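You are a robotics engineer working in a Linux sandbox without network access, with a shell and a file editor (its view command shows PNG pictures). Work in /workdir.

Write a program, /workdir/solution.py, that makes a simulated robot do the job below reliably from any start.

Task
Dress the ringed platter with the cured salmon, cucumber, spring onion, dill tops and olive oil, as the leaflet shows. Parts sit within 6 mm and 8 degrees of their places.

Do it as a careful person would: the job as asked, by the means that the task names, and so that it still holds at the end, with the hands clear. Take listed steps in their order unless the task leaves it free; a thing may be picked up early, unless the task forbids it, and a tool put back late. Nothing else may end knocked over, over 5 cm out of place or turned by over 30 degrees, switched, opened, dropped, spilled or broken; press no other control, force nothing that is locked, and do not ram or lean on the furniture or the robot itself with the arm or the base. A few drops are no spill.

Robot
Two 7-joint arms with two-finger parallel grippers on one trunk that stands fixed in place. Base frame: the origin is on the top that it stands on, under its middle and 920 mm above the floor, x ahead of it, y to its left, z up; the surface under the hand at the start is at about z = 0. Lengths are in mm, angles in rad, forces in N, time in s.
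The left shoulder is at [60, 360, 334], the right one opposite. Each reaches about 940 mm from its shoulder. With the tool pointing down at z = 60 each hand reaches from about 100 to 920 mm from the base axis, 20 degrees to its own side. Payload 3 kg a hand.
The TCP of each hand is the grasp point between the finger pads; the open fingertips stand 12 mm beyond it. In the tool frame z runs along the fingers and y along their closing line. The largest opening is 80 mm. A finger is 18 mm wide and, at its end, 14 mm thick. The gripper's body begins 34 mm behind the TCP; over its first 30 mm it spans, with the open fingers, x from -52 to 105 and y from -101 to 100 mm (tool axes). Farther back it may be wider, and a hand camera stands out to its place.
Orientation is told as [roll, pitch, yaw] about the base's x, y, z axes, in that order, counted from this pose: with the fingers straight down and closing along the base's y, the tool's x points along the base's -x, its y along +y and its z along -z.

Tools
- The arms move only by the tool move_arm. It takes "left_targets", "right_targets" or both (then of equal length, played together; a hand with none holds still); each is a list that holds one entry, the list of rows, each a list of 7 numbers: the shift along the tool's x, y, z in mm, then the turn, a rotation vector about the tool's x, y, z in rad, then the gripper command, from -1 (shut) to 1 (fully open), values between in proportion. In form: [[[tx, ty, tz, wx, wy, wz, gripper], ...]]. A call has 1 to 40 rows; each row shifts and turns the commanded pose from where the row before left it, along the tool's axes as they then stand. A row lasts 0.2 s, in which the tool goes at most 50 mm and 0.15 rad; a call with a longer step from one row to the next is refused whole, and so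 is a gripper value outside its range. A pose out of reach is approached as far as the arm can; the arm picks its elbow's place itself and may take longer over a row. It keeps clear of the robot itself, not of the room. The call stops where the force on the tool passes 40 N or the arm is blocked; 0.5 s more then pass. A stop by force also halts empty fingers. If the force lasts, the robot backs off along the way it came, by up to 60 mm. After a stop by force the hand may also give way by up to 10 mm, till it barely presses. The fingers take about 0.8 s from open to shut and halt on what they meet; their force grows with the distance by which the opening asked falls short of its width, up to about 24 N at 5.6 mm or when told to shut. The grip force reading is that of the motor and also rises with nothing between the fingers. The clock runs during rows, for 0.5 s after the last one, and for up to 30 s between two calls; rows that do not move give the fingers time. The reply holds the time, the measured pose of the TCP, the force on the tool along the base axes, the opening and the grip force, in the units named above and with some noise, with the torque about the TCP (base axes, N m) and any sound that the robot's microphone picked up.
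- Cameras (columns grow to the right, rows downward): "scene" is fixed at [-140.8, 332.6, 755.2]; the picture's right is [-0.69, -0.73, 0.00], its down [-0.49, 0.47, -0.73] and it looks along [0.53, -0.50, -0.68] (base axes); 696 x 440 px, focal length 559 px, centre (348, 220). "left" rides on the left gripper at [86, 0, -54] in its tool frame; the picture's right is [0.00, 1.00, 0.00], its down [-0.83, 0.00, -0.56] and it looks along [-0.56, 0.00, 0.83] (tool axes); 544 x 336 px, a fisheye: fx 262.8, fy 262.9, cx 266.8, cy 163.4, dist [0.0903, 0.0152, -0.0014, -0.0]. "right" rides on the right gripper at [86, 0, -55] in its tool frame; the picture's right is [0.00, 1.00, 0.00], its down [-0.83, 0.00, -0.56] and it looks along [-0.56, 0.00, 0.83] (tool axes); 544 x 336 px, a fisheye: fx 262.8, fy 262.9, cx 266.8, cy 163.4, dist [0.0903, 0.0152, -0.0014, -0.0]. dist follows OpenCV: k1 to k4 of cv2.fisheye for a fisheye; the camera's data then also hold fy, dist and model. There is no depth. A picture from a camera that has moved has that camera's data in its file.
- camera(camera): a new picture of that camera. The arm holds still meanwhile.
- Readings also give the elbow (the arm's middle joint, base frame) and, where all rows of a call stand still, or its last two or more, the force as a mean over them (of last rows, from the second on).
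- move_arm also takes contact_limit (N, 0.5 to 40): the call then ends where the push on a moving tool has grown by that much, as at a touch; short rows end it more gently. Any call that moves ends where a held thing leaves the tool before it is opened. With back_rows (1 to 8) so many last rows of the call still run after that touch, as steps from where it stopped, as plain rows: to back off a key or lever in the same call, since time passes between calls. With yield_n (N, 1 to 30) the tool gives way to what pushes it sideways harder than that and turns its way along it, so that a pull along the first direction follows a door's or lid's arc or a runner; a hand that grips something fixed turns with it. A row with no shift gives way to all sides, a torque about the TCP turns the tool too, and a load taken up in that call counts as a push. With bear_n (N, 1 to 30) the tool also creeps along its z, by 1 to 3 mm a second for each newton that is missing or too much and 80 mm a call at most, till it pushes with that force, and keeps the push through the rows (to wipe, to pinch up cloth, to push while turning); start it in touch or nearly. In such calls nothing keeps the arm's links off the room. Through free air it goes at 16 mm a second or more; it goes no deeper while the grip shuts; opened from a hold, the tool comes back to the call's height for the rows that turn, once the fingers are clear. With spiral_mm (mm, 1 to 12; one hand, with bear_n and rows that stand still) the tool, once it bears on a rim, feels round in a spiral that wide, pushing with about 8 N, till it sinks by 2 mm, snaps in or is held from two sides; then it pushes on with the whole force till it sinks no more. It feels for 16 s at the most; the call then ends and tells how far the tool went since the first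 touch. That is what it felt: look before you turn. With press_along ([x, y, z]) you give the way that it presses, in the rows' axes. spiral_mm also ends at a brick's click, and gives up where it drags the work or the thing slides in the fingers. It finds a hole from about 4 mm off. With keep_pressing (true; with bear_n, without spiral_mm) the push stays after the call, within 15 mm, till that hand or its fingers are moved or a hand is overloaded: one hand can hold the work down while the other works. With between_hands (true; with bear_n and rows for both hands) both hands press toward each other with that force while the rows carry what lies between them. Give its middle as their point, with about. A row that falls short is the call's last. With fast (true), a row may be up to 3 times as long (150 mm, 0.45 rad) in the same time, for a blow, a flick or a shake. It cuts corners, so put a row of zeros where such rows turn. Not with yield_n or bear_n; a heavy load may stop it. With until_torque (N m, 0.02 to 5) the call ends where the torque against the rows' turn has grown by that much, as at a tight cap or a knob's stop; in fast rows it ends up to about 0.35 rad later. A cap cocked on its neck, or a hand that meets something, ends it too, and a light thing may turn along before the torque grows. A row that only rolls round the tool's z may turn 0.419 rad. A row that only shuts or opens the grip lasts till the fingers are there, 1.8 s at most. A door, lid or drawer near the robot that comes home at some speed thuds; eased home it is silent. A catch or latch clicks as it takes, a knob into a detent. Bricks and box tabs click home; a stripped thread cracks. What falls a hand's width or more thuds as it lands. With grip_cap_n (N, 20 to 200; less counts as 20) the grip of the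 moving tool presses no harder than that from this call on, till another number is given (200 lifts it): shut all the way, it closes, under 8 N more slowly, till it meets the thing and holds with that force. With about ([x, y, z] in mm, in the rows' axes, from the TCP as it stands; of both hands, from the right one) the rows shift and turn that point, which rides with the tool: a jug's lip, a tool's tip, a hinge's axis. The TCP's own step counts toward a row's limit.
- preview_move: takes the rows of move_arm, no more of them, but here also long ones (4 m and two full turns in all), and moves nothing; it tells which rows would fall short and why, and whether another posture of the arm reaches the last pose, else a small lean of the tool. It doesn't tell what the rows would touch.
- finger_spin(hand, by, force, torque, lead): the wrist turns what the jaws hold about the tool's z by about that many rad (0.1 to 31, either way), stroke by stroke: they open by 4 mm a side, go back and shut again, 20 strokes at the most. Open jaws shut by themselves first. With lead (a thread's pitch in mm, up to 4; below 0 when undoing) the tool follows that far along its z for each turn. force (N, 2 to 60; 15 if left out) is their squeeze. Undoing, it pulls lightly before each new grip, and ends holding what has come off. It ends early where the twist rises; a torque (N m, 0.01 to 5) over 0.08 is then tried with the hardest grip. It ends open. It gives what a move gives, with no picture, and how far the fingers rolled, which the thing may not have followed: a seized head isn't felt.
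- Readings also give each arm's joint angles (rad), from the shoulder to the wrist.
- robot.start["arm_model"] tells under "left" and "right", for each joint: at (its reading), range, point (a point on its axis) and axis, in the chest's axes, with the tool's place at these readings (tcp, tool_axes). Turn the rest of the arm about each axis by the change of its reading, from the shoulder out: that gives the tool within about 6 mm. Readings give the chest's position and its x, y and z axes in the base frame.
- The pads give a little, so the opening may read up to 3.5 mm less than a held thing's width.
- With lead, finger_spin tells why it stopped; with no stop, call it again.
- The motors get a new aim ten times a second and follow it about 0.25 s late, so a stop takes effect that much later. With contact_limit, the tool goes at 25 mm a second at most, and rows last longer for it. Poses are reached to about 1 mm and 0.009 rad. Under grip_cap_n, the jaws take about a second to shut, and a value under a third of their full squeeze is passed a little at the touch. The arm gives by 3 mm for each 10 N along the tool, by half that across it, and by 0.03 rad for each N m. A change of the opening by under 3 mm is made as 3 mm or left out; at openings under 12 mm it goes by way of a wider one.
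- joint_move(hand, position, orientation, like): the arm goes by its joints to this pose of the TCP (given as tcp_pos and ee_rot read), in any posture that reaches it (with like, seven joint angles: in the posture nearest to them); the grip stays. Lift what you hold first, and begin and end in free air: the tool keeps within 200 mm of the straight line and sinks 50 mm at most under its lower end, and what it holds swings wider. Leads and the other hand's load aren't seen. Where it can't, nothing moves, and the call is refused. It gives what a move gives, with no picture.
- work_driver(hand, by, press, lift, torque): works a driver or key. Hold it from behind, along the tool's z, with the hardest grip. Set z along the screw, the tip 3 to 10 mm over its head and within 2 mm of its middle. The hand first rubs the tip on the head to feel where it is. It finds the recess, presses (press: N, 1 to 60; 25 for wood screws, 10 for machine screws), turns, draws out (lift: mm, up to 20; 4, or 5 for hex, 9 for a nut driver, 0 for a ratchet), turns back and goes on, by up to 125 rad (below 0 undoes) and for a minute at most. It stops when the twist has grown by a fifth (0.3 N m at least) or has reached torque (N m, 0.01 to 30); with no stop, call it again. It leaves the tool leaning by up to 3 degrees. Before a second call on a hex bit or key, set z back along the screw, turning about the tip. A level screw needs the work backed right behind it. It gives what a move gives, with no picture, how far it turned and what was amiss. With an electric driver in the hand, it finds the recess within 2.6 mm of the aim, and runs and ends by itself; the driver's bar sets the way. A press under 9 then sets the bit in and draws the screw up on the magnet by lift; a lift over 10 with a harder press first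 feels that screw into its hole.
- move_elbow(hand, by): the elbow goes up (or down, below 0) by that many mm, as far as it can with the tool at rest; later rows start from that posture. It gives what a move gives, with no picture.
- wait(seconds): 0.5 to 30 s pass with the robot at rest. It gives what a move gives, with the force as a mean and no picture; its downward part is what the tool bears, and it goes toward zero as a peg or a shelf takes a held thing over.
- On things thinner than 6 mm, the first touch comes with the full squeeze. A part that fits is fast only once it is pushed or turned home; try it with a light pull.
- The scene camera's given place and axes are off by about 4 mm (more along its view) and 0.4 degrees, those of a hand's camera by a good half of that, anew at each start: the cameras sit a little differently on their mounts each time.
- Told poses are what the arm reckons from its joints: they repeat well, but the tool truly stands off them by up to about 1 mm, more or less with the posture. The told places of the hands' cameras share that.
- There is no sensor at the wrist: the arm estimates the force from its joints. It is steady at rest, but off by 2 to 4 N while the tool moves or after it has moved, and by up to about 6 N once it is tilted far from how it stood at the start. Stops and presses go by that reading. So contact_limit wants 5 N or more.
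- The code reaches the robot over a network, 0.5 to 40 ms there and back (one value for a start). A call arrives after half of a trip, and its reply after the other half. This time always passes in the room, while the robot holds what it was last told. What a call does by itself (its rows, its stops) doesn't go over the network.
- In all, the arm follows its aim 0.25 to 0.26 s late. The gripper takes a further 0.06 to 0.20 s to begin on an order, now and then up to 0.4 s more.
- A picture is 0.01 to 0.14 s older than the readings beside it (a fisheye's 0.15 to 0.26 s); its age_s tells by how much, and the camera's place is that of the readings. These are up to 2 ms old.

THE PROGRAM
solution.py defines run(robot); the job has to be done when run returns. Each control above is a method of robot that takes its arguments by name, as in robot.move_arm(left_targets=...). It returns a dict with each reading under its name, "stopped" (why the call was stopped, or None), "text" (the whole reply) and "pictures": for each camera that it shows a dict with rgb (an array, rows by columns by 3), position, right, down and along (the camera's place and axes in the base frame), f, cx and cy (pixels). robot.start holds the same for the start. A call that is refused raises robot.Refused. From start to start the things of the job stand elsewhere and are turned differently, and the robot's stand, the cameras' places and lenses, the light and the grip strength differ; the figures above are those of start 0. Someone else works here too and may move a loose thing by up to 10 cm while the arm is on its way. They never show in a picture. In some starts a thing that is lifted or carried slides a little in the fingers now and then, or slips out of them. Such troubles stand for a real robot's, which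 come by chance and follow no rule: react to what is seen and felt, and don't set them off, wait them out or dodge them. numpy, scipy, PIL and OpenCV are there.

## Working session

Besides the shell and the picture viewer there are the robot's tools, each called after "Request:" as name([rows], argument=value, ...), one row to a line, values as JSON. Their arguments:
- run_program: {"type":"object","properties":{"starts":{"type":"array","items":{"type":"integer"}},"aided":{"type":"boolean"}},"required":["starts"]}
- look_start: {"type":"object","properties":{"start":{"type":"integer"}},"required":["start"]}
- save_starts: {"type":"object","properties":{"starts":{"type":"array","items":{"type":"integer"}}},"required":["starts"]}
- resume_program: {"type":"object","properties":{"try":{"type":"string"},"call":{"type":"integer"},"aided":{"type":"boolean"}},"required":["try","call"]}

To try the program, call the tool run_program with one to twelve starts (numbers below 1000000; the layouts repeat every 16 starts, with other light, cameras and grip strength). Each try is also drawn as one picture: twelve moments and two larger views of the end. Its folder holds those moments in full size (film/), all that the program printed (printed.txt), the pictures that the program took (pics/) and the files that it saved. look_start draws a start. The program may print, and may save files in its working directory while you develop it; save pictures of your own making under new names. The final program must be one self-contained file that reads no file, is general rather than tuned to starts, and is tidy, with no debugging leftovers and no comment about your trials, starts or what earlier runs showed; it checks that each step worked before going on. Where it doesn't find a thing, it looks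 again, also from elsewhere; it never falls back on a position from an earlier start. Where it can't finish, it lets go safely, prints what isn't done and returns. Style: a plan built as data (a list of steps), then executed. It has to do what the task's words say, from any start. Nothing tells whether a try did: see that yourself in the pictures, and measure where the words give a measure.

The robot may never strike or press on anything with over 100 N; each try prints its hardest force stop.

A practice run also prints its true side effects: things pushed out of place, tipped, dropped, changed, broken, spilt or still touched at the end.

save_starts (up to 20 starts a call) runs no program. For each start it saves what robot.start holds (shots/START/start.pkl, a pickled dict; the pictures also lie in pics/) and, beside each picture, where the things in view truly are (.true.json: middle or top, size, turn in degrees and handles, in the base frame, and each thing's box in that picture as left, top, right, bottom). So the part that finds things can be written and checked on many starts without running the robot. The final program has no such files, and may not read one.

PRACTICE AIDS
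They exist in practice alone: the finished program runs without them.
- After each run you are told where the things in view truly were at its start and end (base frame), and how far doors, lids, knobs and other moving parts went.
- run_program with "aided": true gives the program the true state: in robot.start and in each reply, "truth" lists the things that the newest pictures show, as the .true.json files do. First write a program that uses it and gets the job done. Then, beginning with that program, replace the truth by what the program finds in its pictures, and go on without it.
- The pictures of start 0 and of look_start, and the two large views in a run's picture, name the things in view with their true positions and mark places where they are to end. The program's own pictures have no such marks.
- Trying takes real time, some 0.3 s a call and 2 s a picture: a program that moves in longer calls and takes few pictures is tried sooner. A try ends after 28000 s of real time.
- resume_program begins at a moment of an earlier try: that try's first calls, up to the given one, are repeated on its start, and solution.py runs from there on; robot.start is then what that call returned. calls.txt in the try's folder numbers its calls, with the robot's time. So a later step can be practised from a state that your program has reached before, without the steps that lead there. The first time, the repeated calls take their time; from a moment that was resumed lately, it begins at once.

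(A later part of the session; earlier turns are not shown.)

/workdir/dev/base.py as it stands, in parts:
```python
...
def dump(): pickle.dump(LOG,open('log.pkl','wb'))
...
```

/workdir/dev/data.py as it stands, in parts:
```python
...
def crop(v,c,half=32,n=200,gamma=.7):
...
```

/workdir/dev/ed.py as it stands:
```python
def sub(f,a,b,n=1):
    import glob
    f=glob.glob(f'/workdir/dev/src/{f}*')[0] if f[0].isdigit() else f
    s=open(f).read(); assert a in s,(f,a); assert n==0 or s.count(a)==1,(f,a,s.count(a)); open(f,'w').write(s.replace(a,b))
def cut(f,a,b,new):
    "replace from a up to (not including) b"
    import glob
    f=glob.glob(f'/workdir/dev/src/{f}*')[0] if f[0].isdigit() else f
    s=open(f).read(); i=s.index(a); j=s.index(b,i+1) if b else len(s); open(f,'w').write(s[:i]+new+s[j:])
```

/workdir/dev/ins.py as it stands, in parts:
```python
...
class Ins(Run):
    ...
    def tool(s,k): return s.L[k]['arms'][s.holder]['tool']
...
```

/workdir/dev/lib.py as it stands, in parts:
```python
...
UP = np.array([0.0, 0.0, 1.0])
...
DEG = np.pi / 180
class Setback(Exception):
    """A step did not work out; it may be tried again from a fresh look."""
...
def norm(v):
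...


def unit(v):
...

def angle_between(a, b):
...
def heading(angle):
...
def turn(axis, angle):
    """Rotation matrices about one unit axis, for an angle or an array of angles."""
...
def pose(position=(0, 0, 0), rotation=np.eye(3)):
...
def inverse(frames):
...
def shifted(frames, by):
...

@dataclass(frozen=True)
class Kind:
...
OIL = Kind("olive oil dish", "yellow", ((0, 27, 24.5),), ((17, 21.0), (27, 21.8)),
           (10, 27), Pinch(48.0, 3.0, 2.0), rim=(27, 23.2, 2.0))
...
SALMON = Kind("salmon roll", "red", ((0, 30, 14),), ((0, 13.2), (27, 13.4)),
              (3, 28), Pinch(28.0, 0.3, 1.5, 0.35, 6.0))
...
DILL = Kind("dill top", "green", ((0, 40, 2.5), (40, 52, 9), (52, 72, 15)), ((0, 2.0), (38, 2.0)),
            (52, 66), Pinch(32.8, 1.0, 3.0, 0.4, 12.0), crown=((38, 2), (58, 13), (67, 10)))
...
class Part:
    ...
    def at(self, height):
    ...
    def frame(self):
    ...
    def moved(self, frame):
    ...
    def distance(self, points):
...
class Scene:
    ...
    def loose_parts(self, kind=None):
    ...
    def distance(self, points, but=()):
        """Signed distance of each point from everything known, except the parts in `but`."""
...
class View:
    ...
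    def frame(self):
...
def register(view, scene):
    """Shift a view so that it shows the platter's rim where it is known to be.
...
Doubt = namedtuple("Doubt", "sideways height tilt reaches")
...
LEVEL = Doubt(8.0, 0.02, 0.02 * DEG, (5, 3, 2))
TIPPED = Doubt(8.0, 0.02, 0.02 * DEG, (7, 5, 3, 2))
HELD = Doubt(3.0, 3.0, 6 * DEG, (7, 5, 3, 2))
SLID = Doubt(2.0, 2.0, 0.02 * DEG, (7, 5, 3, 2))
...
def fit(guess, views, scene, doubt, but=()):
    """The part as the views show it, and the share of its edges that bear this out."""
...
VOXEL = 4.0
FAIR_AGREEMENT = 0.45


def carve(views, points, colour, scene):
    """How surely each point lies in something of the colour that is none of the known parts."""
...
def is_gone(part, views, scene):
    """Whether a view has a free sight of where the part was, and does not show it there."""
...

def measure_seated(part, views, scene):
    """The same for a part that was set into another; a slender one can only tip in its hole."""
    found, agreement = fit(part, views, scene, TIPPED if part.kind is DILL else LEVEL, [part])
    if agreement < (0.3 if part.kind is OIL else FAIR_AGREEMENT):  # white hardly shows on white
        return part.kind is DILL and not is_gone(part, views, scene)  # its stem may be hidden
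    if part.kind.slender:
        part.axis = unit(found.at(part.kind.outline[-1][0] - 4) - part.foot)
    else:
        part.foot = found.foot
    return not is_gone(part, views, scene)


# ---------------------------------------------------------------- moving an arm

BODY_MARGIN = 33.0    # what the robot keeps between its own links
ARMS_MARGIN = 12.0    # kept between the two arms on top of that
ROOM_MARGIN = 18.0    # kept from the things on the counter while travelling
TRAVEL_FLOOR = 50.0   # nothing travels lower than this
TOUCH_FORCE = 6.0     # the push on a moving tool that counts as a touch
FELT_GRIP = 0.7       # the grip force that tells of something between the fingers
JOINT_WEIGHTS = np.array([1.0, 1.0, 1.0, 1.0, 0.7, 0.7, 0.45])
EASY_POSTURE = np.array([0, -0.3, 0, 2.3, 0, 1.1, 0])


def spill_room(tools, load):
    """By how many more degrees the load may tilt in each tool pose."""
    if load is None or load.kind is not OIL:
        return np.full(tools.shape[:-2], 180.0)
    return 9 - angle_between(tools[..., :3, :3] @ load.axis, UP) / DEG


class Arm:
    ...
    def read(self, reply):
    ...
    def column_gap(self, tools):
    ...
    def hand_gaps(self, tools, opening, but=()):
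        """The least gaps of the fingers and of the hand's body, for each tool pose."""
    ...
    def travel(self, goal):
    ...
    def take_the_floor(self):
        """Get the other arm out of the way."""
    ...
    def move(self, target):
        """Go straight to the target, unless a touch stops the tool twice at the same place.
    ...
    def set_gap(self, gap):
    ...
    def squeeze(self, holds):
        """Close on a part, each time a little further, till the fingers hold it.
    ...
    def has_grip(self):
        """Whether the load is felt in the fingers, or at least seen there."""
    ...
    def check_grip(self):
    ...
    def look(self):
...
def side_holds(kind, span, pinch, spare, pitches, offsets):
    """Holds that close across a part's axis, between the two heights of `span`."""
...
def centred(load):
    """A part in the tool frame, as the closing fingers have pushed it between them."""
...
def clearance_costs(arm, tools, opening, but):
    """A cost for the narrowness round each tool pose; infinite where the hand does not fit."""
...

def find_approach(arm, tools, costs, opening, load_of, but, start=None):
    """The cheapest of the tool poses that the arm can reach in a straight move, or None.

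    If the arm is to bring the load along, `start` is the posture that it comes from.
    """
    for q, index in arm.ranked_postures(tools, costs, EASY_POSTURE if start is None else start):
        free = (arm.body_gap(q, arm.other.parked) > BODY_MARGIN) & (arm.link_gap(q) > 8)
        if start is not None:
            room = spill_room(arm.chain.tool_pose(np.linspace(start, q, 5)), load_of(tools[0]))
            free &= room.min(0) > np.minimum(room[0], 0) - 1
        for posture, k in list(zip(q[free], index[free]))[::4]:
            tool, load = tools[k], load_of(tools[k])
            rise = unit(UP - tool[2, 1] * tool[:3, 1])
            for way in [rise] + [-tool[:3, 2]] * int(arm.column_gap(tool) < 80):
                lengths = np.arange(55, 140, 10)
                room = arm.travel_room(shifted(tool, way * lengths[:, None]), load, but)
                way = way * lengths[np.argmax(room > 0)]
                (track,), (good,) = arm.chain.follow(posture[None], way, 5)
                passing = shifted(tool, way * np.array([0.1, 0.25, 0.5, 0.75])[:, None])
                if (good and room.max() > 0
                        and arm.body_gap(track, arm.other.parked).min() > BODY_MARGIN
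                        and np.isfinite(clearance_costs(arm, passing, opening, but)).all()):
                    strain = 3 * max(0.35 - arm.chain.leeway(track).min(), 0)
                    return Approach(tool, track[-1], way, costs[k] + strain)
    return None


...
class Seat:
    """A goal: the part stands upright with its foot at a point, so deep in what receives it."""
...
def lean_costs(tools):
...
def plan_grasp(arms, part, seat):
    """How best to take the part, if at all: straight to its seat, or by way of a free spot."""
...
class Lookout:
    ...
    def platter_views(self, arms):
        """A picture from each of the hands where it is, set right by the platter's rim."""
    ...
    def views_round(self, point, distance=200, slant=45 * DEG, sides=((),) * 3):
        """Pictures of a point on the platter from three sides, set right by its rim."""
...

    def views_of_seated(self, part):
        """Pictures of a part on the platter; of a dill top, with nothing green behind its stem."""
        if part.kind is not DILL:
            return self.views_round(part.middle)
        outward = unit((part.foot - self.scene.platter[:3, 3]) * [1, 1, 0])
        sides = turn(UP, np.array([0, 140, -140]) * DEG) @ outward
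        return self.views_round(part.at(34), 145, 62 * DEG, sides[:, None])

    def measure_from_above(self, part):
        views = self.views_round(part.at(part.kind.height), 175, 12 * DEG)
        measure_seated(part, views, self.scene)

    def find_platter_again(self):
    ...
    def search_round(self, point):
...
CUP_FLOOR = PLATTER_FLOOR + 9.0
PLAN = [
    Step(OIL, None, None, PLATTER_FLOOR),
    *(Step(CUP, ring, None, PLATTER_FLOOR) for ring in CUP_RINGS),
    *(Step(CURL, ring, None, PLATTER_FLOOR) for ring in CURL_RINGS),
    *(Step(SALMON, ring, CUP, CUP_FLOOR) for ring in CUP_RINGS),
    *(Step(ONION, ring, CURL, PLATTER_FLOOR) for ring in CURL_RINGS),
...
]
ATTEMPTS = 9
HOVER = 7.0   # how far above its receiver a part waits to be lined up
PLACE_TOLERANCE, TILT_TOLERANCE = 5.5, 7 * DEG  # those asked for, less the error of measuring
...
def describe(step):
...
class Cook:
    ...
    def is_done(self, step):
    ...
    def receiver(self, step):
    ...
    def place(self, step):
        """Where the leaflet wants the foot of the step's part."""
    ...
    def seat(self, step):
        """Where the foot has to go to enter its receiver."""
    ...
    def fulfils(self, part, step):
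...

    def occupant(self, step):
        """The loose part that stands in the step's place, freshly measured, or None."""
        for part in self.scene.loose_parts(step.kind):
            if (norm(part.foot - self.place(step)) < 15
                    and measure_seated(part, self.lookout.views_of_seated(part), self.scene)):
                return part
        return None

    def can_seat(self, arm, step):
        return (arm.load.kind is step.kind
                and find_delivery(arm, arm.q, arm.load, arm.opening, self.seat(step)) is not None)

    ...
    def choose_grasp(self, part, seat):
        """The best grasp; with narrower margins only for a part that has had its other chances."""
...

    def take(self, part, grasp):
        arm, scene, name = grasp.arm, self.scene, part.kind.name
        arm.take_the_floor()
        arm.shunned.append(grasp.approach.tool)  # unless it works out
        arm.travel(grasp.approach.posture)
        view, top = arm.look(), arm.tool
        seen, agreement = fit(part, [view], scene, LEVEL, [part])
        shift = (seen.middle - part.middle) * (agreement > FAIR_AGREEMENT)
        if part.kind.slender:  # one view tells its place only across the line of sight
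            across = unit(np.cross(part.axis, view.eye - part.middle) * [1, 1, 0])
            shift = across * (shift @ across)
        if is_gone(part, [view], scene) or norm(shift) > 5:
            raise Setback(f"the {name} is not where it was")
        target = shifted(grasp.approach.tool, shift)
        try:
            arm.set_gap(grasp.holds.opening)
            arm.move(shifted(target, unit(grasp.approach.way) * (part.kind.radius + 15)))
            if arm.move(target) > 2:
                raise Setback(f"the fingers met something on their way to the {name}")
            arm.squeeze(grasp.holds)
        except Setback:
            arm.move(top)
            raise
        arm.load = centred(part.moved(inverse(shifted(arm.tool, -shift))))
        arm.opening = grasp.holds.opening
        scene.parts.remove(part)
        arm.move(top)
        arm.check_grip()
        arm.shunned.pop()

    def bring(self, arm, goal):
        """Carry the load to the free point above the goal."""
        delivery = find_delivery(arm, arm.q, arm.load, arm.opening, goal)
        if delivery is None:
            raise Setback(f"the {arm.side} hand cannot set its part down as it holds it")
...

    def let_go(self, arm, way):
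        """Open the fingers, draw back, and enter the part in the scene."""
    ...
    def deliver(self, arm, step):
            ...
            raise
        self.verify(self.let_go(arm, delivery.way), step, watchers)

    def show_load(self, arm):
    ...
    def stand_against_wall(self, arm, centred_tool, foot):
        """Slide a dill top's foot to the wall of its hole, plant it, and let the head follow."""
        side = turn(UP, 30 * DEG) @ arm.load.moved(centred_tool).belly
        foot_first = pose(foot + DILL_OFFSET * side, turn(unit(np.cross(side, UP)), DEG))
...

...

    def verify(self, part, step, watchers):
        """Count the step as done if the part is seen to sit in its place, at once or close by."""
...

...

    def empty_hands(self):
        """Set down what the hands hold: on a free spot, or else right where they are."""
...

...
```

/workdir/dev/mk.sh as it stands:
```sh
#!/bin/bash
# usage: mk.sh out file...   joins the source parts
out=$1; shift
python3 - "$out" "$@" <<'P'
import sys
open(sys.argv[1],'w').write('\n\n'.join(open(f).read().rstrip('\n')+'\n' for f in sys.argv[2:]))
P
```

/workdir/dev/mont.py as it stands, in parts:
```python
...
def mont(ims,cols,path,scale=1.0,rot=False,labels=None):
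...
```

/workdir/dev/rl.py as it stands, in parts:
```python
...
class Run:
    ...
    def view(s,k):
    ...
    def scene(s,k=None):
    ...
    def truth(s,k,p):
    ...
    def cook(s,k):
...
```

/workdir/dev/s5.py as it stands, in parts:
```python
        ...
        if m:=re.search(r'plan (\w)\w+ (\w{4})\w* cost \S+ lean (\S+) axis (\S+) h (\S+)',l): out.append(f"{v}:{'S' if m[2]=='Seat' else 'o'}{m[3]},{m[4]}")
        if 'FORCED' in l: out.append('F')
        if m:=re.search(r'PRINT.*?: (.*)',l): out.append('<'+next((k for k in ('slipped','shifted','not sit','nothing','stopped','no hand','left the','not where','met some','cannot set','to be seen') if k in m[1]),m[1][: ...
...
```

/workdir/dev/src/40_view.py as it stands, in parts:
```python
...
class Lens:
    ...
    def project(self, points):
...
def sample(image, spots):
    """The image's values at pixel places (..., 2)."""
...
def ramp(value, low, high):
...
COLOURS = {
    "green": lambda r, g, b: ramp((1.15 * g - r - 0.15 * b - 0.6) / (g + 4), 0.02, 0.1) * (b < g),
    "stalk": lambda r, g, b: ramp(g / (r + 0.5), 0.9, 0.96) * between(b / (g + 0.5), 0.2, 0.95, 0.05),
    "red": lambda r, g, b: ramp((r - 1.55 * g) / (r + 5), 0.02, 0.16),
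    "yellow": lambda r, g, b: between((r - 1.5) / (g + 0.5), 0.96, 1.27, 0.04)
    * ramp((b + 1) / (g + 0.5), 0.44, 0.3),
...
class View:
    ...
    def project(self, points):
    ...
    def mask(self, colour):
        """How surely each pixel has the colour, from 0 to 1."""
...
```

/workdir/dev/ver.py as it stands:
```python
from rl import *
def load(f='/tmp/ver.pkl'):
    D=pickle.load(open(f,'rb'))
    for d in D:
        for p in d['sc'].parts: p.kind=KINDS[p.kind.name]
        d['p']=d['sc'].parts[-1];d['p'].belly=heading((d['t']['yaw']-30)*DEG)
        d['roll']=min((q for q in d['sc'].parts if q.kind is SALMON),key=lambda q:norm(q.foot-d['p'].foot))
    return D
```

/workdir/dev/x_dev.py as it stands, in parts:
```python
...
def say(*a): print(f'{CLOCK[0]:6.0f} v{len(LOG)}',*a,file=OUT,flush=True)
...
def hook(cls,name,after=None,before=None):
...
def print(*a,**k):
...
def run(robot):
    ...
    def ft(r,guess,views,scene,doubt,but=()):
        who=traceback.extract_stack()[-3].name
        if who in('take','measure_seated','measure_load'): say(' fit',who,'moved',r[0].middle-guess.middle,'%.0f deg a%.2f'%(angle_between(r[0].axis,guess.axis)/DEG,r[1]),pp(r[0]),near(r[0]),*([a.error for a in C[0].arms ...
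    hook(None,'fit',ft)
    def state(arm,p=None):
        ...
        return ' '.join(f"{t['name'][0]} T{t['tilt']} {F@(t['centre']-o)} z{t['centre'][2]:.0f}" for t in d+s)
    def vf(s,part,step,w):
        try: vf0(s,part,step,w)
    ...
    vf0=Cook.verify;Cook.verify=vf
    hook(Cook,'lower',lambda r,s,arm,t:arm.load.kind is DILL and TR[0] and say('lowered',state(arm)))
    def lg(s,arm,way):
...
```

```bash
cd /workdir/dev; cat > t71.py <<'E'
import sys,time
from rl import *
import lib
src=open('lib.py').read();i=src.index('def find_approach');j=src.index('@dataclass',i)
exec(src[i:j].replace("[rise] + [-tool[:3, 2]] * int(arm.column_gap(tool) < 80)","[rise,-tool[:3,2]]"),vars(lib))
for name in sys.argv[1:]:
    r=Run(name);c=r.cook(len(r.L)-1);sc=c.scene;allp=list(sc.parts)
    for n in (13,14,15):
        st=PLAN[n];sc.parts=[p for p in allp if p.step and PLAN.index(p.step)<=n];roll=c.receiver(st);d=[p for p in sc.parts if p.step==st][0];keep=d.foot,d.axis;o=[]
        for dirn in (0,50,-50):
            u=heading(dirn*DEG);d.foot=roll.foot-2.4*u;d.axis=unit(UP+.16*u);t=time.time()
            h=side_holds(SALMON,(17,28),SALMON.pinch,10.,range(-78,79,6),range(-8,9,4))
            tools=(roll.frame@pose(rotation=turn(UP,np.arange(0,360,15)*DEG))@h.frames[:,None])
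            costs=(h.costs[:,None]+lean_costs(tools)).ravel();tools=tools.reshape(-1,4,4)
            for arm in c.arms:
                cc=costs+clearance_costs(arm,tools,h.opening,[roll])
                a=lib.find_approach(arm,tools,cc,h.opening,lambda t:None,[roll])
                if a: o.append(f"{arm.side[0]} c{a.cost:.1f} lean{angle_between(a.tool[:3,2],-UP)/DEG*np.sign(a.tool[2,0]):.0f} from{np.degrees(np.arctan2(-a.tool[1,2],-a.tool[0,2])):.0f} {np.array(arm.hand_gaps(a.tool,h.opening,[roll]))}");break
            else: o.append(f'none {np.isfinite(cc).sum()}')
        d.foot,d.axis=keep;print(name,st.ring,' | '.join(o),round(time.time()-t,1))
E
OMP_NUM_THREADS=1 python3 t71.py 058_start164 058_start166 058_start171
```

```text
058_start164 0 r c6.3 lean60 from45 [1.1 4.3] | r c5.8 lean60 from45 [2.5 4.1] | r c6.1 lean60 from45 [1.6 4.3] 1.5
058_start164 2 r c5.2 lean54 from135 [ 1.3 13.5] | r c6.0 lean60 from90 [1.7 5.2] | r c5.1 lean54 from105 [ 1.4 15.2] 1.6
058_start164 4 r c5.4 lean60 from-105 [ 2.2 13.5] | r c5.3 lean42 from-120 [1.2 6.1] | r c6.8 lean60 from-90 [1.2 5.4] 1.8
058_start166 0 r c6.1 lean60 from45 [1.3 6.1] | r c5.6 lean60 from45 [2.9 4.3] | r c5.8 lean60 from45 [1.8 7.5] 1.5
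058_start166 2 r c5.1 lean60 from105 [ 2.7 13.9] | r c5.7 lean60 from75 [2.6 4.9] | r c4.5 lean42 from90 [1.8 4.2] 1.7
058_start166 4 r c5.5 lean60 from-105 [ 2.5 13.8] | r c5.0 lean60 from-90 [ 2.7 15.7] | r c6.2 lean60 from-90 [1.4 5.8] 1.8
058_start171 0 r c6.2 lean60 from-45 [1.5 4.5] | r c6.0 lean60 from-45 [1.9 4.5] | r c5.4 lean60 from-45 [3.4 4.1] 1.6
058_start171 2 r c5.3 lean60 from105 [ 2.2 13.5] | r c6.0 lean60 from90 [1.6 5.6] | r c4.6 lean42 from120 [1.1 6. ] 1.8
058_start171 4 r c5.4 lean60 from-90 [ 1.8 11.7] | r c4.8 lean60 from-90 [ 4.5 17.2] | r c5.7 lean60 from-90 [1.8 6. ] 1.9
```

```bash
cd /workdir/dev; cat > t72.py <<'E'
import sys
from rl import *
D=[]
for b in sys.argv[2:]:
  for d in sorted(glob.glob(f'/workdir/runs/{b}_start*/')):
    name=d.split('/')[-2];r=Run(name)
    K=[k for k,e in enumerate(r.L[:-3]) if 'views_of_seated' in e['tag'] and e['step']>=13 and 'check_unshifted' in r.L[k-1]['tag']]
    for k in K:
        sc=r.scene(k);p=sc.parts[-1];vs=[r.view(k+i) for i in range(3)];E=[register(v,sc) for v in vs]
        t=next((x for x in (r.truth(k+i,p) for i in range(3)) if x),None)
        roll=min((q for q in sc.parts if q.kind is SALMON),key=lambda q:norm(q.foot-p.foot))
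        ts=next((x for x in (r.truth(k+i,roll) for i in range(3)) if x),None)
        for v in vs: v.masks.clear()
        if t and ts and p.kind is DILL: D.append(dict(name=name[:3]+'_'+name[-3:],k=k,sc=sc,vs=vs,t=t,ts=ts,E=E))
pickle.dump(D,open(sys.argv[1],'wb'))
print(len(D),np.mean([[e is None for e in d['E']] for d in D],0))
mont([crop(v,d['sc'].parts[-1].at(44),42,260)[0] for d in D[::9][:8] for v in d['vs']],6,'../v/a.png',labels=[f"T{d['t']['tilt']}" for d in D[::9][:8] for v in d['vs']])
E
OMP_NUM_THREADS=1 python3 t72.py /tmp/ver2.pkl 059; sed -n 1,30p src/40_view.py
```

```text
62 [0. 0. 0.]
# ---------------------------------------------------------------- pictures


class Lens:
    """A hand camera: its fisheye, its white, and how it sits against where it is said to sit."""

    def __init__(self, picture):
        self.focal = np.array([picture["f"], picture["fy"]])
        self.centre = np.array([picture["cx"], picture["cy"]])
        self.terms = [*picture["dist"][::-1], 1.0]
        self.correction = np.eye(4)
        self.white = None

    def project(self, points):
        across = np.maximum(np.hypot(points[..., 0], points[..., 1]), 1e-9)
        angle = np.minimum(np.arctan2(across, points[..., 2]), 1.8)
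        bent = angle * np.polyval(self.terms, angle * angle)
        return points[..., :2] * (bent / across)[..., None] * self.focal + self.centre


def camera_pose(picture):
    axes = np.array([picture["right"], picture["down"], picture["along"]]).T
    return pose(picture["position"], Rotation.from_matrix(axes).as_matrix())


def sample(image, spots):
    """The image's values at pixel places (..., 2)."""
    if image.ndim == 3:
        return np.stack([sample(image[..., k], spots) for k in range(3)], -1)
    return ndimage.map_coordinates(image, [spots[..., 1], spots[..., 0]], np.float32, order=1,
```

View /workdir/v/a.png

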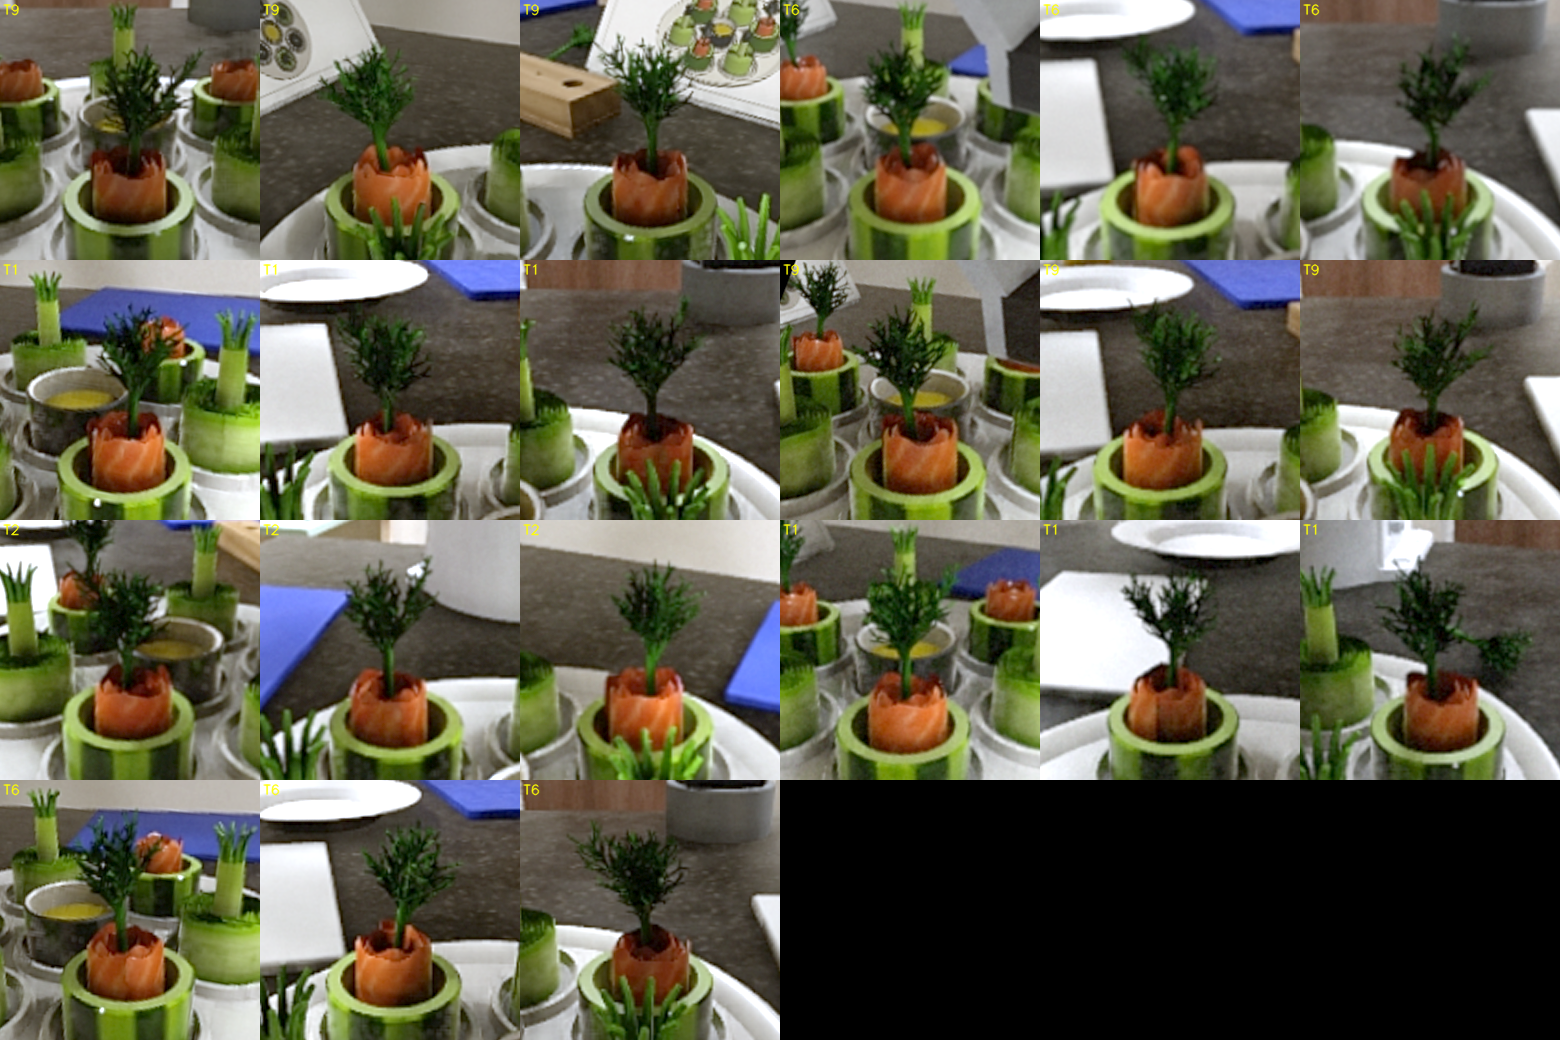

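```bash
cd /workdir/dev; sed -n 30,100p src/40_view.py | grep -v '^$' | head -64; cat > t73.py <<'E'
from ver import *
D=load('/tmp/ver2.pkl')
COLOURS['leaf']=lambda r,g,b: ramp(r,24,12)*ramp(g/(r+1),.85,1.1)
COLOURS['l2']=lambda r,g,b: ramp(r+b,40,24)*ramp(g/(r+1),.85,1.1)
COLOURS['l3']=lambda r,g,b: COLOURS['green'](r,g,b)*ramp(r,26,16)
R=[]
for d in D:
    p=d['p'];sc=d['sc'];vs=d['vs']
    f,a=fit(p,vs,sc,TIPPED,[p]);S=f.at(34)
    roll,ra=fit(d['roll'],vs,sc,LEVEL,[d['roll'],p]);o=np.r_[S[:2],CUP_FLOOR]
    sides=unit(np.cross(UP,[v.eye-o for v in vs]));steps=np.arange(-22,22.1,.5);hs=np.arange(30,76)
    M={m:np.array([sample(v.mask(m),v.project(o+hs[:,None,None]*UP+steps[:,None]*s)) for v,s in zip(vs,sides)]) for m in('green','leaf','l2','l3')}
    R.append(dict(T=d['t']['tilt'],yaw=d['t']['yaw'],S=S,a=a,roll=roll.foot,ra=ra,sides=sides,M=M,c=np.array(d['t']['centre']),cs=np.array(d['ts']['centre']),foot=p.foot,name=d['name'],k=d['k']))
    for v in vs: v.masks.clear()
pickle.dump(R,open('/tmp/r73.pkl','wb'))
ims=[np.vstack([np.hstack([m[::-1].repeat(2,0) for m in r['M'][k]]) for k in r['M']]) for r in R[::5][:12]]
cv2.imwrite('../v/a.png',255*np.vstack([np.hstack(ims[:6]),np.hstack(ims[6:])]))
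E
OMP_NUM_THREADS=1 python3 t73.py
```

```text
    return ndimage.map_coordinates(image, [spots[..., 1], spots[..., 0]], np.float32, order=1,
                                   mode="nearest")
def ramp(value, low, high):
    return np.clip((value - low) / (high - low), 0, 1)
def between(value, low, high, soft):
    return ramp(np.minimum(value - low, high - value), -soft, soft)
# Tests on red, green and blue, which are scaled so that the platter has 100 of each.
COLOURS = {
    "green": lambda r, g, b: ramp((1.15 * g - r - 0.15 * b - 0.6) / (g + 4), 0.02, 0.1) * (b < g),
    "stalk": lambda r, g, b: ramp(g / (r + 0.5), 0.9, 0.96) * between(b / (g + 0.5), 0.2, 0.95, 0.05),
    "red": lambda r, g, b: ramp((r - 1.55 * g) / (r + 5), 0.02, 0.16),
    "yellow": lambda r, g, b: between((r - 1.5) / (g + 0.5), 0.96, 1.27, 0.04)
    * ramp((b + 1) / (g + 0.5), 0.44, 0.3),
    "wood": lambda r, g, b: between(r / (g + 0.5), 1.14, 1.5, 0.04)
    * between(b / (g + 0.5), 0.35, 0.9, 0.05) * ramp(g, 16, 26),
    "pale": lambda r, g, b: between(b / (r + 0.5), 0.75, 1.35, 0.06) * ramp(g, 25, 40),
    "white": lambda r, g, b: between(b / (r + 0.5), 0.8, 1.3, 0.06) * ramp(g, 50, 66),
    "grey": lambda r, g, b: between(b / (r + 0.5), 0.65, 1.4, 0.06) * ramp(g, 66, 50)
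    * (1 - COLOURS["green"](r, g, b)),
    "blue": lambda r, g, b: ramp(b / (g + 3), 1.2, 1.6),
    "dark": lambda r, g, b: ramp(np.maximum(r, b), 32, 22) * (1 - COLOURS["green"](r, g, b)),
}
class View:
    """One picture of a hand camera, with the places where the robot itself is in the way."""
    def __init__(self, picture, lens, tool, gap, bodies):
        self.rgb, self.lens = np.asarray(picture["rgb"]), lens
        self.told = camera_pose(picture)
        self.masks = {}
        self.clear_depth = np.full(self.rgb.shape[:2], 5000, np.float32)
        hand = np.split(finger_points(gap), 2)
        hand += [np.array([(x, y + d, z) for x in (-20, 24) for d in (0, 20) for z in (-34, -50)])
                 for y in range(-100, 100, 20)]
        for ball in sorted(bodies, key=lambda ball: -norm(ball[:3] - self.eye)):
            sight = ball[:3] - self.eye
            if angle_between(sight, self.told[:3, 2]) < 1.3:
                self.cover(carried(pose(ball[:3], swing(UP, sight)), circle(ball[3], 0, 16)),
                           norm(sight))
        for points in hand:
            self.cover(carried(tool, points), 0, margin=9)
        self.clear_depth[[0, 1, -2, -1]] = self.clear_depth[:, [0, 1, -2, -1]] = 0
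    def cover(self, points, depth, margin=0):
        hull = cv2.convexHull(self.project(points).round().astype(np.int32))
        cv2.fillConvexPoly(self.clear_depth, hull, float(depth))
        cv2.polylines(self.clear_depth, [hull], True, float(depth), 2 * margin + 1)
    @property
    def frame(self):
        return self.told @ self.lens.correction
    @property
    def eye(self):
        return self.frame[:3, 3]
    def project(self, points):
        frame = self.frame
        return self.lens.project((points - frame[:3, 3]) @ frame[:3, :3])
    def shows(self, points, spots=None):
        """Whether each point is in the picture and not behind the robot."""
        spots = self.project(points) if spots is None else spots
        index = np.clip(spots.round().astype(int), 0, np.array(self.rgb.shape[1::-1]) - 1)[ WARN:0@8.416] global loadsave.cpp:1063 imwrite_ Unsupported depth image for selected encoder is fallbacked to CV_8U.
```

View /workdir/v/a.png

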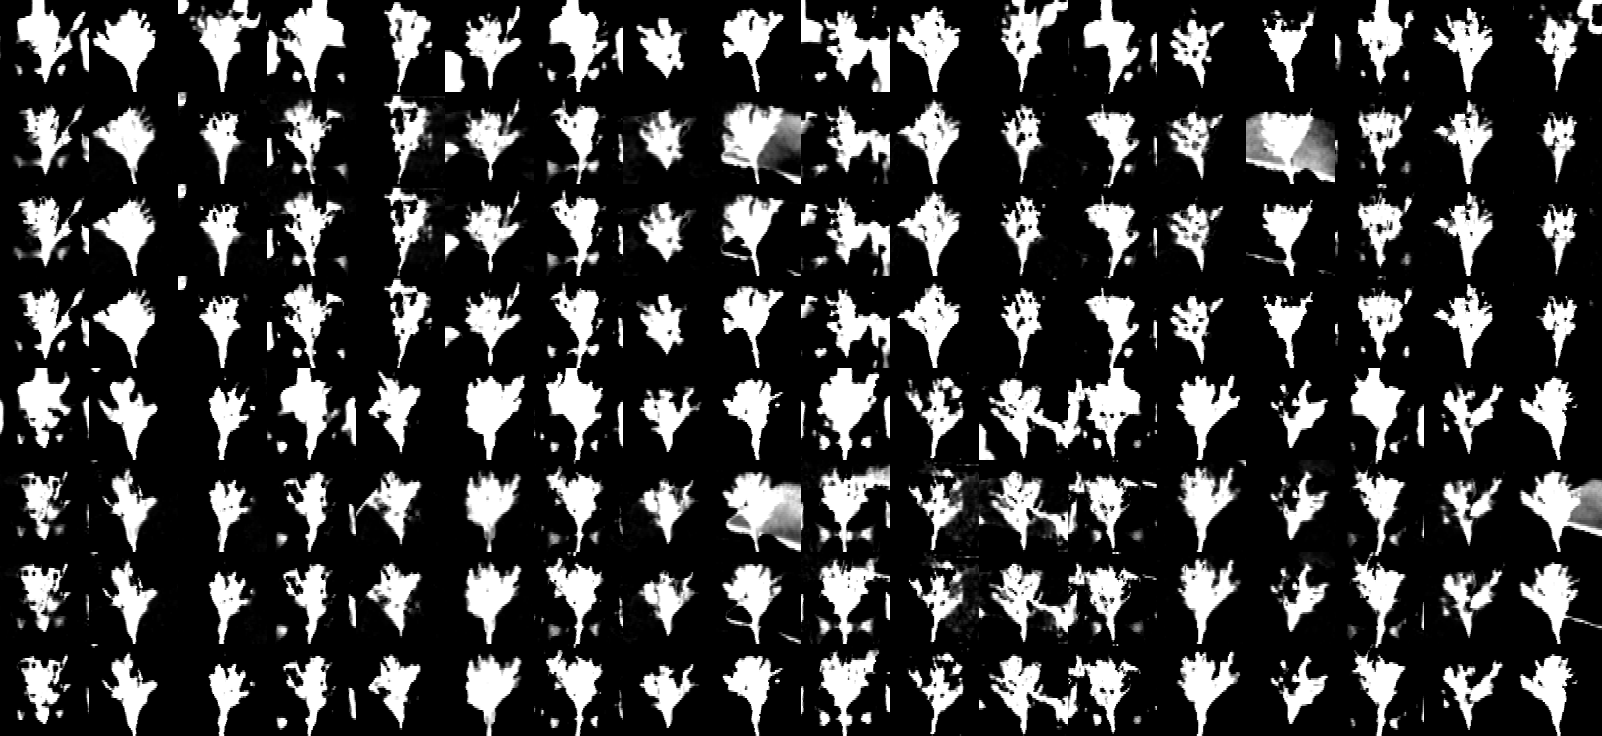

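```bash
cd /workdir/dev; cat > t74.py <<'E'
from ver import *
COLOURS['l3']=lambda r,g,b: COLOURS['green'](r,g,b)*ramp(r,26,16)
R=[]
for fn in ('/tmp/ver2.pkl','/tmp/ver.pkl'):
  for d in load(fn):
    p=d['p'];sc=d['sc'];vs=d['vs'][:3]
    f,a=fit(p,vs,sc,TIPPED,[p]);S=f.at(34)
    roll,ra=fit(d['roll'],vs,sc,LEVEL,[d['roll'],p])
    g=np.stack(np.mgrid[-22:22.1,-22:22.1,30:72:1.],-1);pts=d['roll'].foot*[1,1,0]+UP*CUP_FLOOR+g
    m=np.prod([sample(v.mask('l3'),v.project(pts)) for v in vs],0)
    R.append(dict(T=d['t']['tilt'],yaw=d['t']['yaw'],S=S,a=a,roll=roll.foot,roll0=d['roll'].foot,ra=ra,w=m.sum((0,1)),mom=(m[...,None]*pts).sum((0,1)),c=np.array(d['t']['centre']),cs=np.array(d['ts']['centre']),foot=p.foot,name=d['name'],k=d['k']))
    for v in vs: v.masks.clear()
pickle.dump(R,open('/tmp/r74.pkl','wb'))
E
OMP_NUM_THREADS=1 python3 t74.py; cat > t75.py <<'E'
from rl import *
R=pickle.load(open('/tmp/r74.pkl','rb'));A=lambda k:np.array([r[k] for r in R]);cx=lambda v:v[...,0]+1j*v[...,1]
T=A('T');e=np.exp(1j*A('yaw')*DEG);ok=A('a')>.45;print(ok.mean(),'roll err',np.std(cx(A('roll')-A('cs'))),np.mean(cx(A('roll')-A('cs'))))
def H(a,b): return A('mom')[:,a-30:b-30].sum(1)/A('w')[:,a-30:b-30].sum(1)[:,None]
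for a,b in ((42,52),(44,58),(48,62),(44,72),(52,72)):
    h=H(a,b);o=[]
    for ref,nm in ((A('S'),'stem'),(H(32,40),'low'),(A('roll'),'roll')):
        d=cx(h-ref)
        for free in (1,0):
            f=lambda x:(np.abs(d-free*e*(x[0]+1j*x[1]))*x[2]+x[3]-T)[ok]
            s=least_squares(f,[0,0,2,0]);o.append(f'{nm} {s.x} {np.std(s.fun):.2f}')
    print(a,b,' | '.join(o))
E
python3 t75.py
```

```text
0.9072164948453608 roll err 1.2049349955856838 (-0.04255002204413956+0.015835391231635475j)
42 52 stem [ 1.9 -0.4  1.2  2.8] 2.19 | stem [ 0.  10.5  0.5  4.9] 2.63 | low [ 2.2 -0.1  0.8  3.9] 2.42 | low [  0.  -24.    0.1   5.9] 2.70 | roll [2.4 0.2 1.  1. ] 1.66 | roll [  0.  -11.7   0.6   3.1] 2.51
44 58 stem [ 1.7 -0.8  1.4  2.2] 1.93 | stem [  0.  -11.1   0.7   4.4] 2.56 | low [ 2.2 -0.8  0.7  3.9] 2.44 | low [ 0.  -8.   0.1  5.9] 2.70 | roll [ 2.3 -0.3  0.9  1.2] 1.58 | roll [  0.  -12.    0.8   2.1] 2.40
48 62 stem [ 1.6 -0.6  1.3  2.4] 1.97 | stem [ 0.  -4.7  0.8  4.1] 2.51 | low [ 2.1 -0.4  0.6  4.3] 2.51 | low [0.  8.  0.1 5.8] 2.69 | roll [ 2.2 -0.1  0.9  1.3] 1.59 | roll [ 0.  -4.   0.8  1.7] 2.33
44 72 stem [ 1.5 -0.7  1.3  2.4] 1.90 | stem [0.  4.5 0.9 3.8] 2.45 | low [ 1.8 -0.7  0.8  4. ] 2.44 | low [ 0.  -9.3  0.2  5.5] 2.68 | roll [ 2.2 -0.2  0.9  1.5] 1.60 | roll [ 0.  -4.   0.8  1.7] 2.30
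52 72 stem [ 1.7 -0.8  1.   3. ] 2.17 | stem [ 0.  11.1  0.6  4.4] 2.56 | low [ 2.3 -0.4  0.4  4.7] 2.59 | low [0.  8.  0.1 5.9] 2.70 | roll [ 2.3 -0.3  0.8  1.8] 1.74 | roll [  0.  -12.    0.7   2.1] 2.36
```

```bash
cd /workdir/dev; cat > t76.py <<'E'
exec(open('t75.py').read().split('for a,b in')[0])
side=cx(A('foot')-A('roll0'));side/=abs(side);dy=np.angle(e/side)/DEG
h=cx(H(44,66)-A('roll'))/side;s=cx(A('S')-A('roll'))/side;m=abs(cx(A('S')-A('foot')))/34/DEG
for t in range(1,10):
    print('T',t,' '.join(f"{abs(h[k]-2.3):.1f}@{np.angle(h[k]-2.3)/DEG:.0f}/m{m[k]:.0f}" for k in sorted(np.flatnonzero((T==t)&(abs(dy)<60)),key=lambda k:abs(h[k]-2.3))))
print(np.sort(dy[62:]).round())
E
python3 t76.py
```

```text
0.9072164948453608 roll err 1.2049349955856838 (-0.04255002204413956+0.015835391231635475j)
T 1 0.2@-56/m2 1.0@-63/m4 1.0@96/m1 1.4@-45/m4 1.5@57/m1 2.2@-10/m2 2.8@75/m1 3.0@50/m3 4.0@-3/m2
T 2 0.5@-106/m3 1.2@-88/m2 1.5@63/m4 1.5@147/m1 1.6@40/m2 1.9@42/m2 2.5@-44/m1 2.5@47/m0 2.6@-15/m1 3.0@-57/m2 3.1@53/m8 4.1@-17/m3
T 3 1.6@24/m3
T 4 1.4@118/m6 2.2@-52/m2 2.3@-55/m2 3.2@18/m3 3.5@68/m3 3.6@22/m1 4.2@54/m5
T 5 2.0@2/m1 2.7@92/m7 3.1@28/m1 3.5@-20/m0 5.5@77/m1
T 6 2.3@-16/m2 4.3@-156/m7 4.8@71/m6 4.8@-80/m1 4.8@-165/m10 5.3@179/m9 6.3@-163/m10 6.7@-155/m6 6.9@-178/m8 7.3@-177/m6 7.4@-109/m8 7.8@-177/m6
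T 7 3.8@126/m8 3.9@-14/m2 4.1@96/m7 6.0@-149/m7 6.6@-52/m2 7.0@162/m8 7.4@170/m6 8.2@138/m1 8.2@-146/m9 8.9@158/m9
T 8 4.2@130/m8 4.8@-9/m2 7.0@-171/m9 7.5@124/m11 8.3@100/m7 8.3@176/m10 8.6@172/m11
T 9 5.6@-166/m9 6.1@-176/m7 6.9@162/m11 6.9@175/m9 6.9@162/m11 6.9@176/m11 7.1@143/m5 7.3@-170/m10 7.3@-143/m12 7.4@160/m10 7.7@96/m0 7.8@169/m10 7.9@-175/m8 8.1@-134/m10 8.3@171/m10 8.7@164/m9 9.4@-169/m9 9.8@173/m11 10.2@-174/m8
[-63. -27. -15. -10. -10.  -9.  -8.  -8.  -6.  -6.  -4.  -4.  -4.  -1.  -1.  -0.   0.   1.   1.   1.   2.   5.   7.   7.   8.   9.  10.  13.  16.  20.  22.  25.  28.  29.  41.]
```

```bash
cd /workdir/dev; python3 -c "
import pickle,numpy as np
R=pickle.load(open('/tmp/r74.pkl','rb'));print(np.percentile([r['w'][14:36].sum() for r in R],[0,3,10,50,90,100]).round())"; grep -n -A8 "^def coloured" src/*.py
cat > /tmp/e.py <<'E'
from ed import *
sub('52','TIPPED = Doubt(8.0, 0.02, 0.02 * DEG, (7, 5, 3, 2))\n','')
sub('40','''    "red": lambda''','''    "leaf": lambda r, g, b: COLOURS["green"](r, g, b) * ramp(r, 26, 16),
    "red": lambda''')
cut('54','def measure_seated',None,'''def measure_seated(part, views, scene):
    """The same for a part that was set into another; a slender one can only tip in its hole."""
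    found, agreement = fit(part, views, scene, LEVEL, [part])
    needed = 0.3 if part.kind is OIL else FAIR_AGREEMENT  # its rim hardly shows against white
    if agreement < needed or is_gone(part, views, scene):
        return False
    if part.kind.slender:
        part.axis = unit(found.at(part.kind.outline[-1][0] - 4) - part.foot)
    else:
        part.foot = found.foot
    return True


def bushy_side(dill):
    return turn(UP, 30 * DEG) @ dill.belly


def measure_planted(dill, roll, views):
    """The same for a dill top in a roll. Its stem hardly shows, so its head has to tell."""
    offsets = np.mgrid[-22:23, -22:23, 44:66].reshape(3, -1).T
    leaves = np.prod([sample(view.mask("leaf"), view.project(roll.foot + offsets))
                      for view in views], 0)
    head = leaves @ offsets / (leaves.sum() + 1) - DILL_BULGE * bushy_side(dill)
    aside = norm(head[:2])
    if leaves.sum() < 500 or aside > 13:
        return False
    rim = np.r_[head[:2] * DILL_PLAY / max(aside, DILL_PLAY), SALMON.height]
    dill.axis = unit(head - rim)
    dill.foot = roll.foot + rim - SALMON.height * dill.axis
    return True
''')
sub('54','FAIR_AGREEMENT = 0.45\n','''FAIR_AGREEMENT = 0.45
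DILL_PLAY = 2.4   # how far a dill top's stem can stand off the middle of a roll's hole
DILL_BULGE = 2.3  # how far the middle of its leaves lies off its axis
''')
cut('80','    def views_of_seated','    def measure_from_above','''    def views_of_planted(self, roll):
        """Pictures of what stands in the roll, from sides that show little green behind it."""
        outward = unit((roll.foot - self.scene.platter[:3, 3]) * [1, 1, 0])
        sides = turn(UP, np.array([0, 140, -140]) * DEG) @ outward
        return self.views_round(roll.at(34), 145, 62 * DEG, sides[:, None])

''')
sub('70','''            for way in [rise] + [-tool[:3, 2]] * int(arm.column_gap(tool) < 80):
''','''            overhung = arm.scene.distance(tool[None, :3, 3] + 25 * UP, but)[0] < 5
            for way in [rise] + [-tool[:3, 2]] * int(overhung or arm.column_gap(tool) < 80):
''')
cut('85','    def occupant','    def can_seat','''    def occupant(self, step):
        """The loose part that stands in the step's place, freshly measured, or None."""
        for part in self.scene.loose_parts(step.kind):
            if (norm(part.foot - self.place(step)) < 15
                    and measure_seated(part, self.lookout.views_round(part.middle), self.scene)):
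                return part
        return None

''')
cut('85','    def take(self, part, grasp):','    def bring','''    def grip(self, part, grasp):
        """Close the fingers on the part. Returns the free tool pose from which they came."""
        arm, scene, name = grasp.arm, self.scene, part.kind.name
        arm.take_the_floor()
        arm.travel(grasp.approach.posture)
        view, top = arm.look(), arm.tool
        seen, agreement = fit(part, [view], scene, LEVEL, [part])
        shift = (seen.middle - part.middle) * (agreement > FAIR_AGREEMENT)
        if part.kind.slender:  # one view tells its place only across the line of sight
            across = unit(np.cross(part.axis, view.eye - part.middle) * [1, 1, 0])
            shift = across * (shift @ across)
        if is_gone(part, [view], scene) or norm(shift) > 5:
            raise Setback(f"the {name} is not where it was")
        target = shifted(grasp.approach.tool, shift)
        try:
            arm.set_gap(grasp.holds.opening)
            arm.move(shifted(target, unit(grasp.approach.way) * (part.kind.radius + 15)))
            if arm.move(target) > 2:
                raise Setback(f"the fingers met something on their way to the {name}")
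            arm.squeeze(grasp.holds)
        except Setback:
            arm.move(top)
            raise
        part.foot = part.foot + shift
        return top

    def take(self, part, grasp):
        arm = grasp.arm
        arm.shunned.append(grasp.approach.tool)  # unless it works out
        top = self.grip(part, grasp)
        arm.load, arm.opening = centred(part.moved(inverse(arm.tool))), grasp.holds.opening
        self.scene.parts.remove(part)
        arm.move(top)
        arm.check_grip()
        arm.shunned.pop()

    def nudge(self, part, offset):
        """Move a part aside a little, hardly lifting it."""
        grasp = self.choose_grasp(part, Seat(part.foot, 0))
        top = self.grip(part, grasp)
        arm, start = grasp.arm, grasp.arm.tool
        for shift in (UP, UP + offset, offset):
            arm.move(shifted(start, shift))
        arm.set_gap(grasp.holds.opening)
        arm.move(top)
        arm.set_gap(80)

''')
sub('85','''        self.verify(self.let_go(arm, delivery.way), step, watchers)
''','''        if not self.verify(self.let_go(arm, delivery.way), step, watchers):
            raise Setback("it does not sit in its place")
''')
sub('85','side = turn(UP, 30 * DEG) @ arm.load.moved(centred_tool).belly','side = bushy_side(arm.load.moved(centred_tool))')
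cut('85','    def verify','    def empty_hands','''    def verify(self, part, step, watchers=()):
        """Count the step as done if the part is seen to sit in its place, at once or close by."""
        def sits(views):
            return measure_seated(part, views, self.scene) and self.fulfils(part, step)

        if step.kind is DILL:
            self.straighten(part, step)
        elif (watchers and sits(self.lookout.platter_views(watchers))
              or sits(close_views := self.lookout.views_round(part.middle))):
            part.step = step
        elif step.into:
            measure_seated(self.receiver(step), close_views, self.scene)
        return self.is_done(step)

    def straighten(self, dill, step):
        """See that a dill top stands in its roll; if it leans, move the roll so as to raise it."""
        roll = self.receiver(step)
        for nudges in range(NUDGES + 1):
            if nudges:
                with suppress(Setback):
                    roll.failures += 1
                    self.nudge(roll, -DILL_PLAY * unit(dill.axis * [1, 1, 0]))
            views = self.lookout.views_of_planted(roll)
            measure_seated(roll, views, self.scene)
            dill.step = step if measure_planted(dill, roll, views) else None
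            if dill.step is None or dill.tilt < TILT_TOLERANCE:
                return
        print(f"Still leaning: {describe(step)}")

    def notice_losses(self, step):
        """Look for any part that has left the fingers, and for the platter if it has moved."""
        if self.lookout.platter_lost:
            self.lookout.find_platter_again()
        for arm in self.arms:
            if arm.load and not arm.has_grip():
                fallen, arm.load = arm.load.moved(arm.tool), None
                arm.set_gap(80)
                with suppress(Setback):
                    if not self.has_fallen_into_place(fallen, step):
                        self.lookout.search_round(fallen.middle)

    def has_fallen_into_place(self, fallen, step):
        part = replace(fallen, foot=self.seat(step).foot, axis=UP)
        self.scene.parts.append(part)
        with suppress(Setback):
            self.verify(part, step)
        if part.step is None:
            self.scene.parts.remove(part)
        return self.is_done(step)

''')
sub('85','ATTEMPTS = 9\n','ATTEMPTS, NUDGES = 9, 3\n')
cut('x_dev.py','    def vf(s,part',"    hook(Cook,'lower'",'''    hook(None,'measure_planted',lambda r,p,roll,vs:say('after',state(None,p).replace(' s T',' m%.1f s T'%(p.tilt/DEG)) if TR[0] else 'm%.1f'%(p.tilt/DEG),r))
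    hook(Cook,'nudge',before=lambda s,p,o:say('nudge',o))
''')
sub('x_dev.py',"who in('take',","who in('grip',");sub('x_dev.py',"who!='take'","who!='grip'")
sub('s5.py',"        if 'FORCED'","        if 'setback in nudge' in l: out.append('<'+l.split('nudge')[1][:26]+'>')\n        if 'FORCED'")
E
PYTHONPATH=. python3 /tmp/e.py; ./mk.sh lib.py src/*.py; cat > t71.py <<'E'
import sys,time
from rl import *
for name in sys.argv[1:]:
    r=Run(name);c=r.cook(len(r.L)-1);sc=c.scene;allp=list(sc.parts)
    for n in (13,14,15):
        st=PLAN[n];sc.parts=[p for p in allp if p.step and PLAN.index(p.step)<=n];roll=c.receiver(st);d=[p for p in sc.parts if p.step==st][0];keep=d.foot,d.axis;o=[]
        for dirn in (0,70,-70):
            u=heading(dirn*DEG);d.foot=roll.foot-2.4*u;d.axis=unit(UP+.18*u);t=time.time()
            g=plan_grasp(c.arms,roll,Seat(roll.foot,0))
            if g: a=g.approach;o.append(f"{g.arm.side[0]}{type(g.goal).__name__[:2]} c{a.cost:.1f} lean{angle_between(a.tool[:3,2],-UP)/DEG*np.sign(a.tool[2,0]):.0f} from{np.degrees(np.arctan2(-a.tool[1,2],-a.tool[0,2])):.0f} {np.array(g.arm.hand_gaps(a.tool,38,[roll]))}")
            else: o.append('none')
        d.foot,d.axis=keep;print(st.ring,' | '.join(o),round(time.time()-t,1))
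E
OMP_NUM_THREADS=1 python3 t71.py 058_start164 058_start166
```

```text
[1132. 2076. 2335. 3311. 4599. 5674.]
src/40_view.py:138:def coloured(views, points, colour):
src/40_view.py-139-    return consensus(views, points, lambda view: view.mask(colour))
0 none | none | rSt c7.9 lean54 from42 [1.4 5.9] 15.4
2 lSe c8.6 lean54 from136 [ 1.3 14.4] | none | lSe c7.6 lean54 from91 [ 1.4 16.7] 15.6
4 rSe c8.3 lean60 from-114 [ 2.3 15. ] | rSe c8.1 lean42 from-84 [1.1 4.1] | none 16.4
0 none | none | lSe c9.7 lean60 from46 [2.9 5.9] 15.8
2 lSe c7.1 lean60 from141 [ 3.2 18.2] | none | lSe c6.8 lean-42 from96 [2.1 6.5] 15.4
4 rSe c8.2 lean60 from-108 [ 2.3 14.5] | rSe c7.9 lean54 from-93 [ 2.1 17. ] | none 16.1
```

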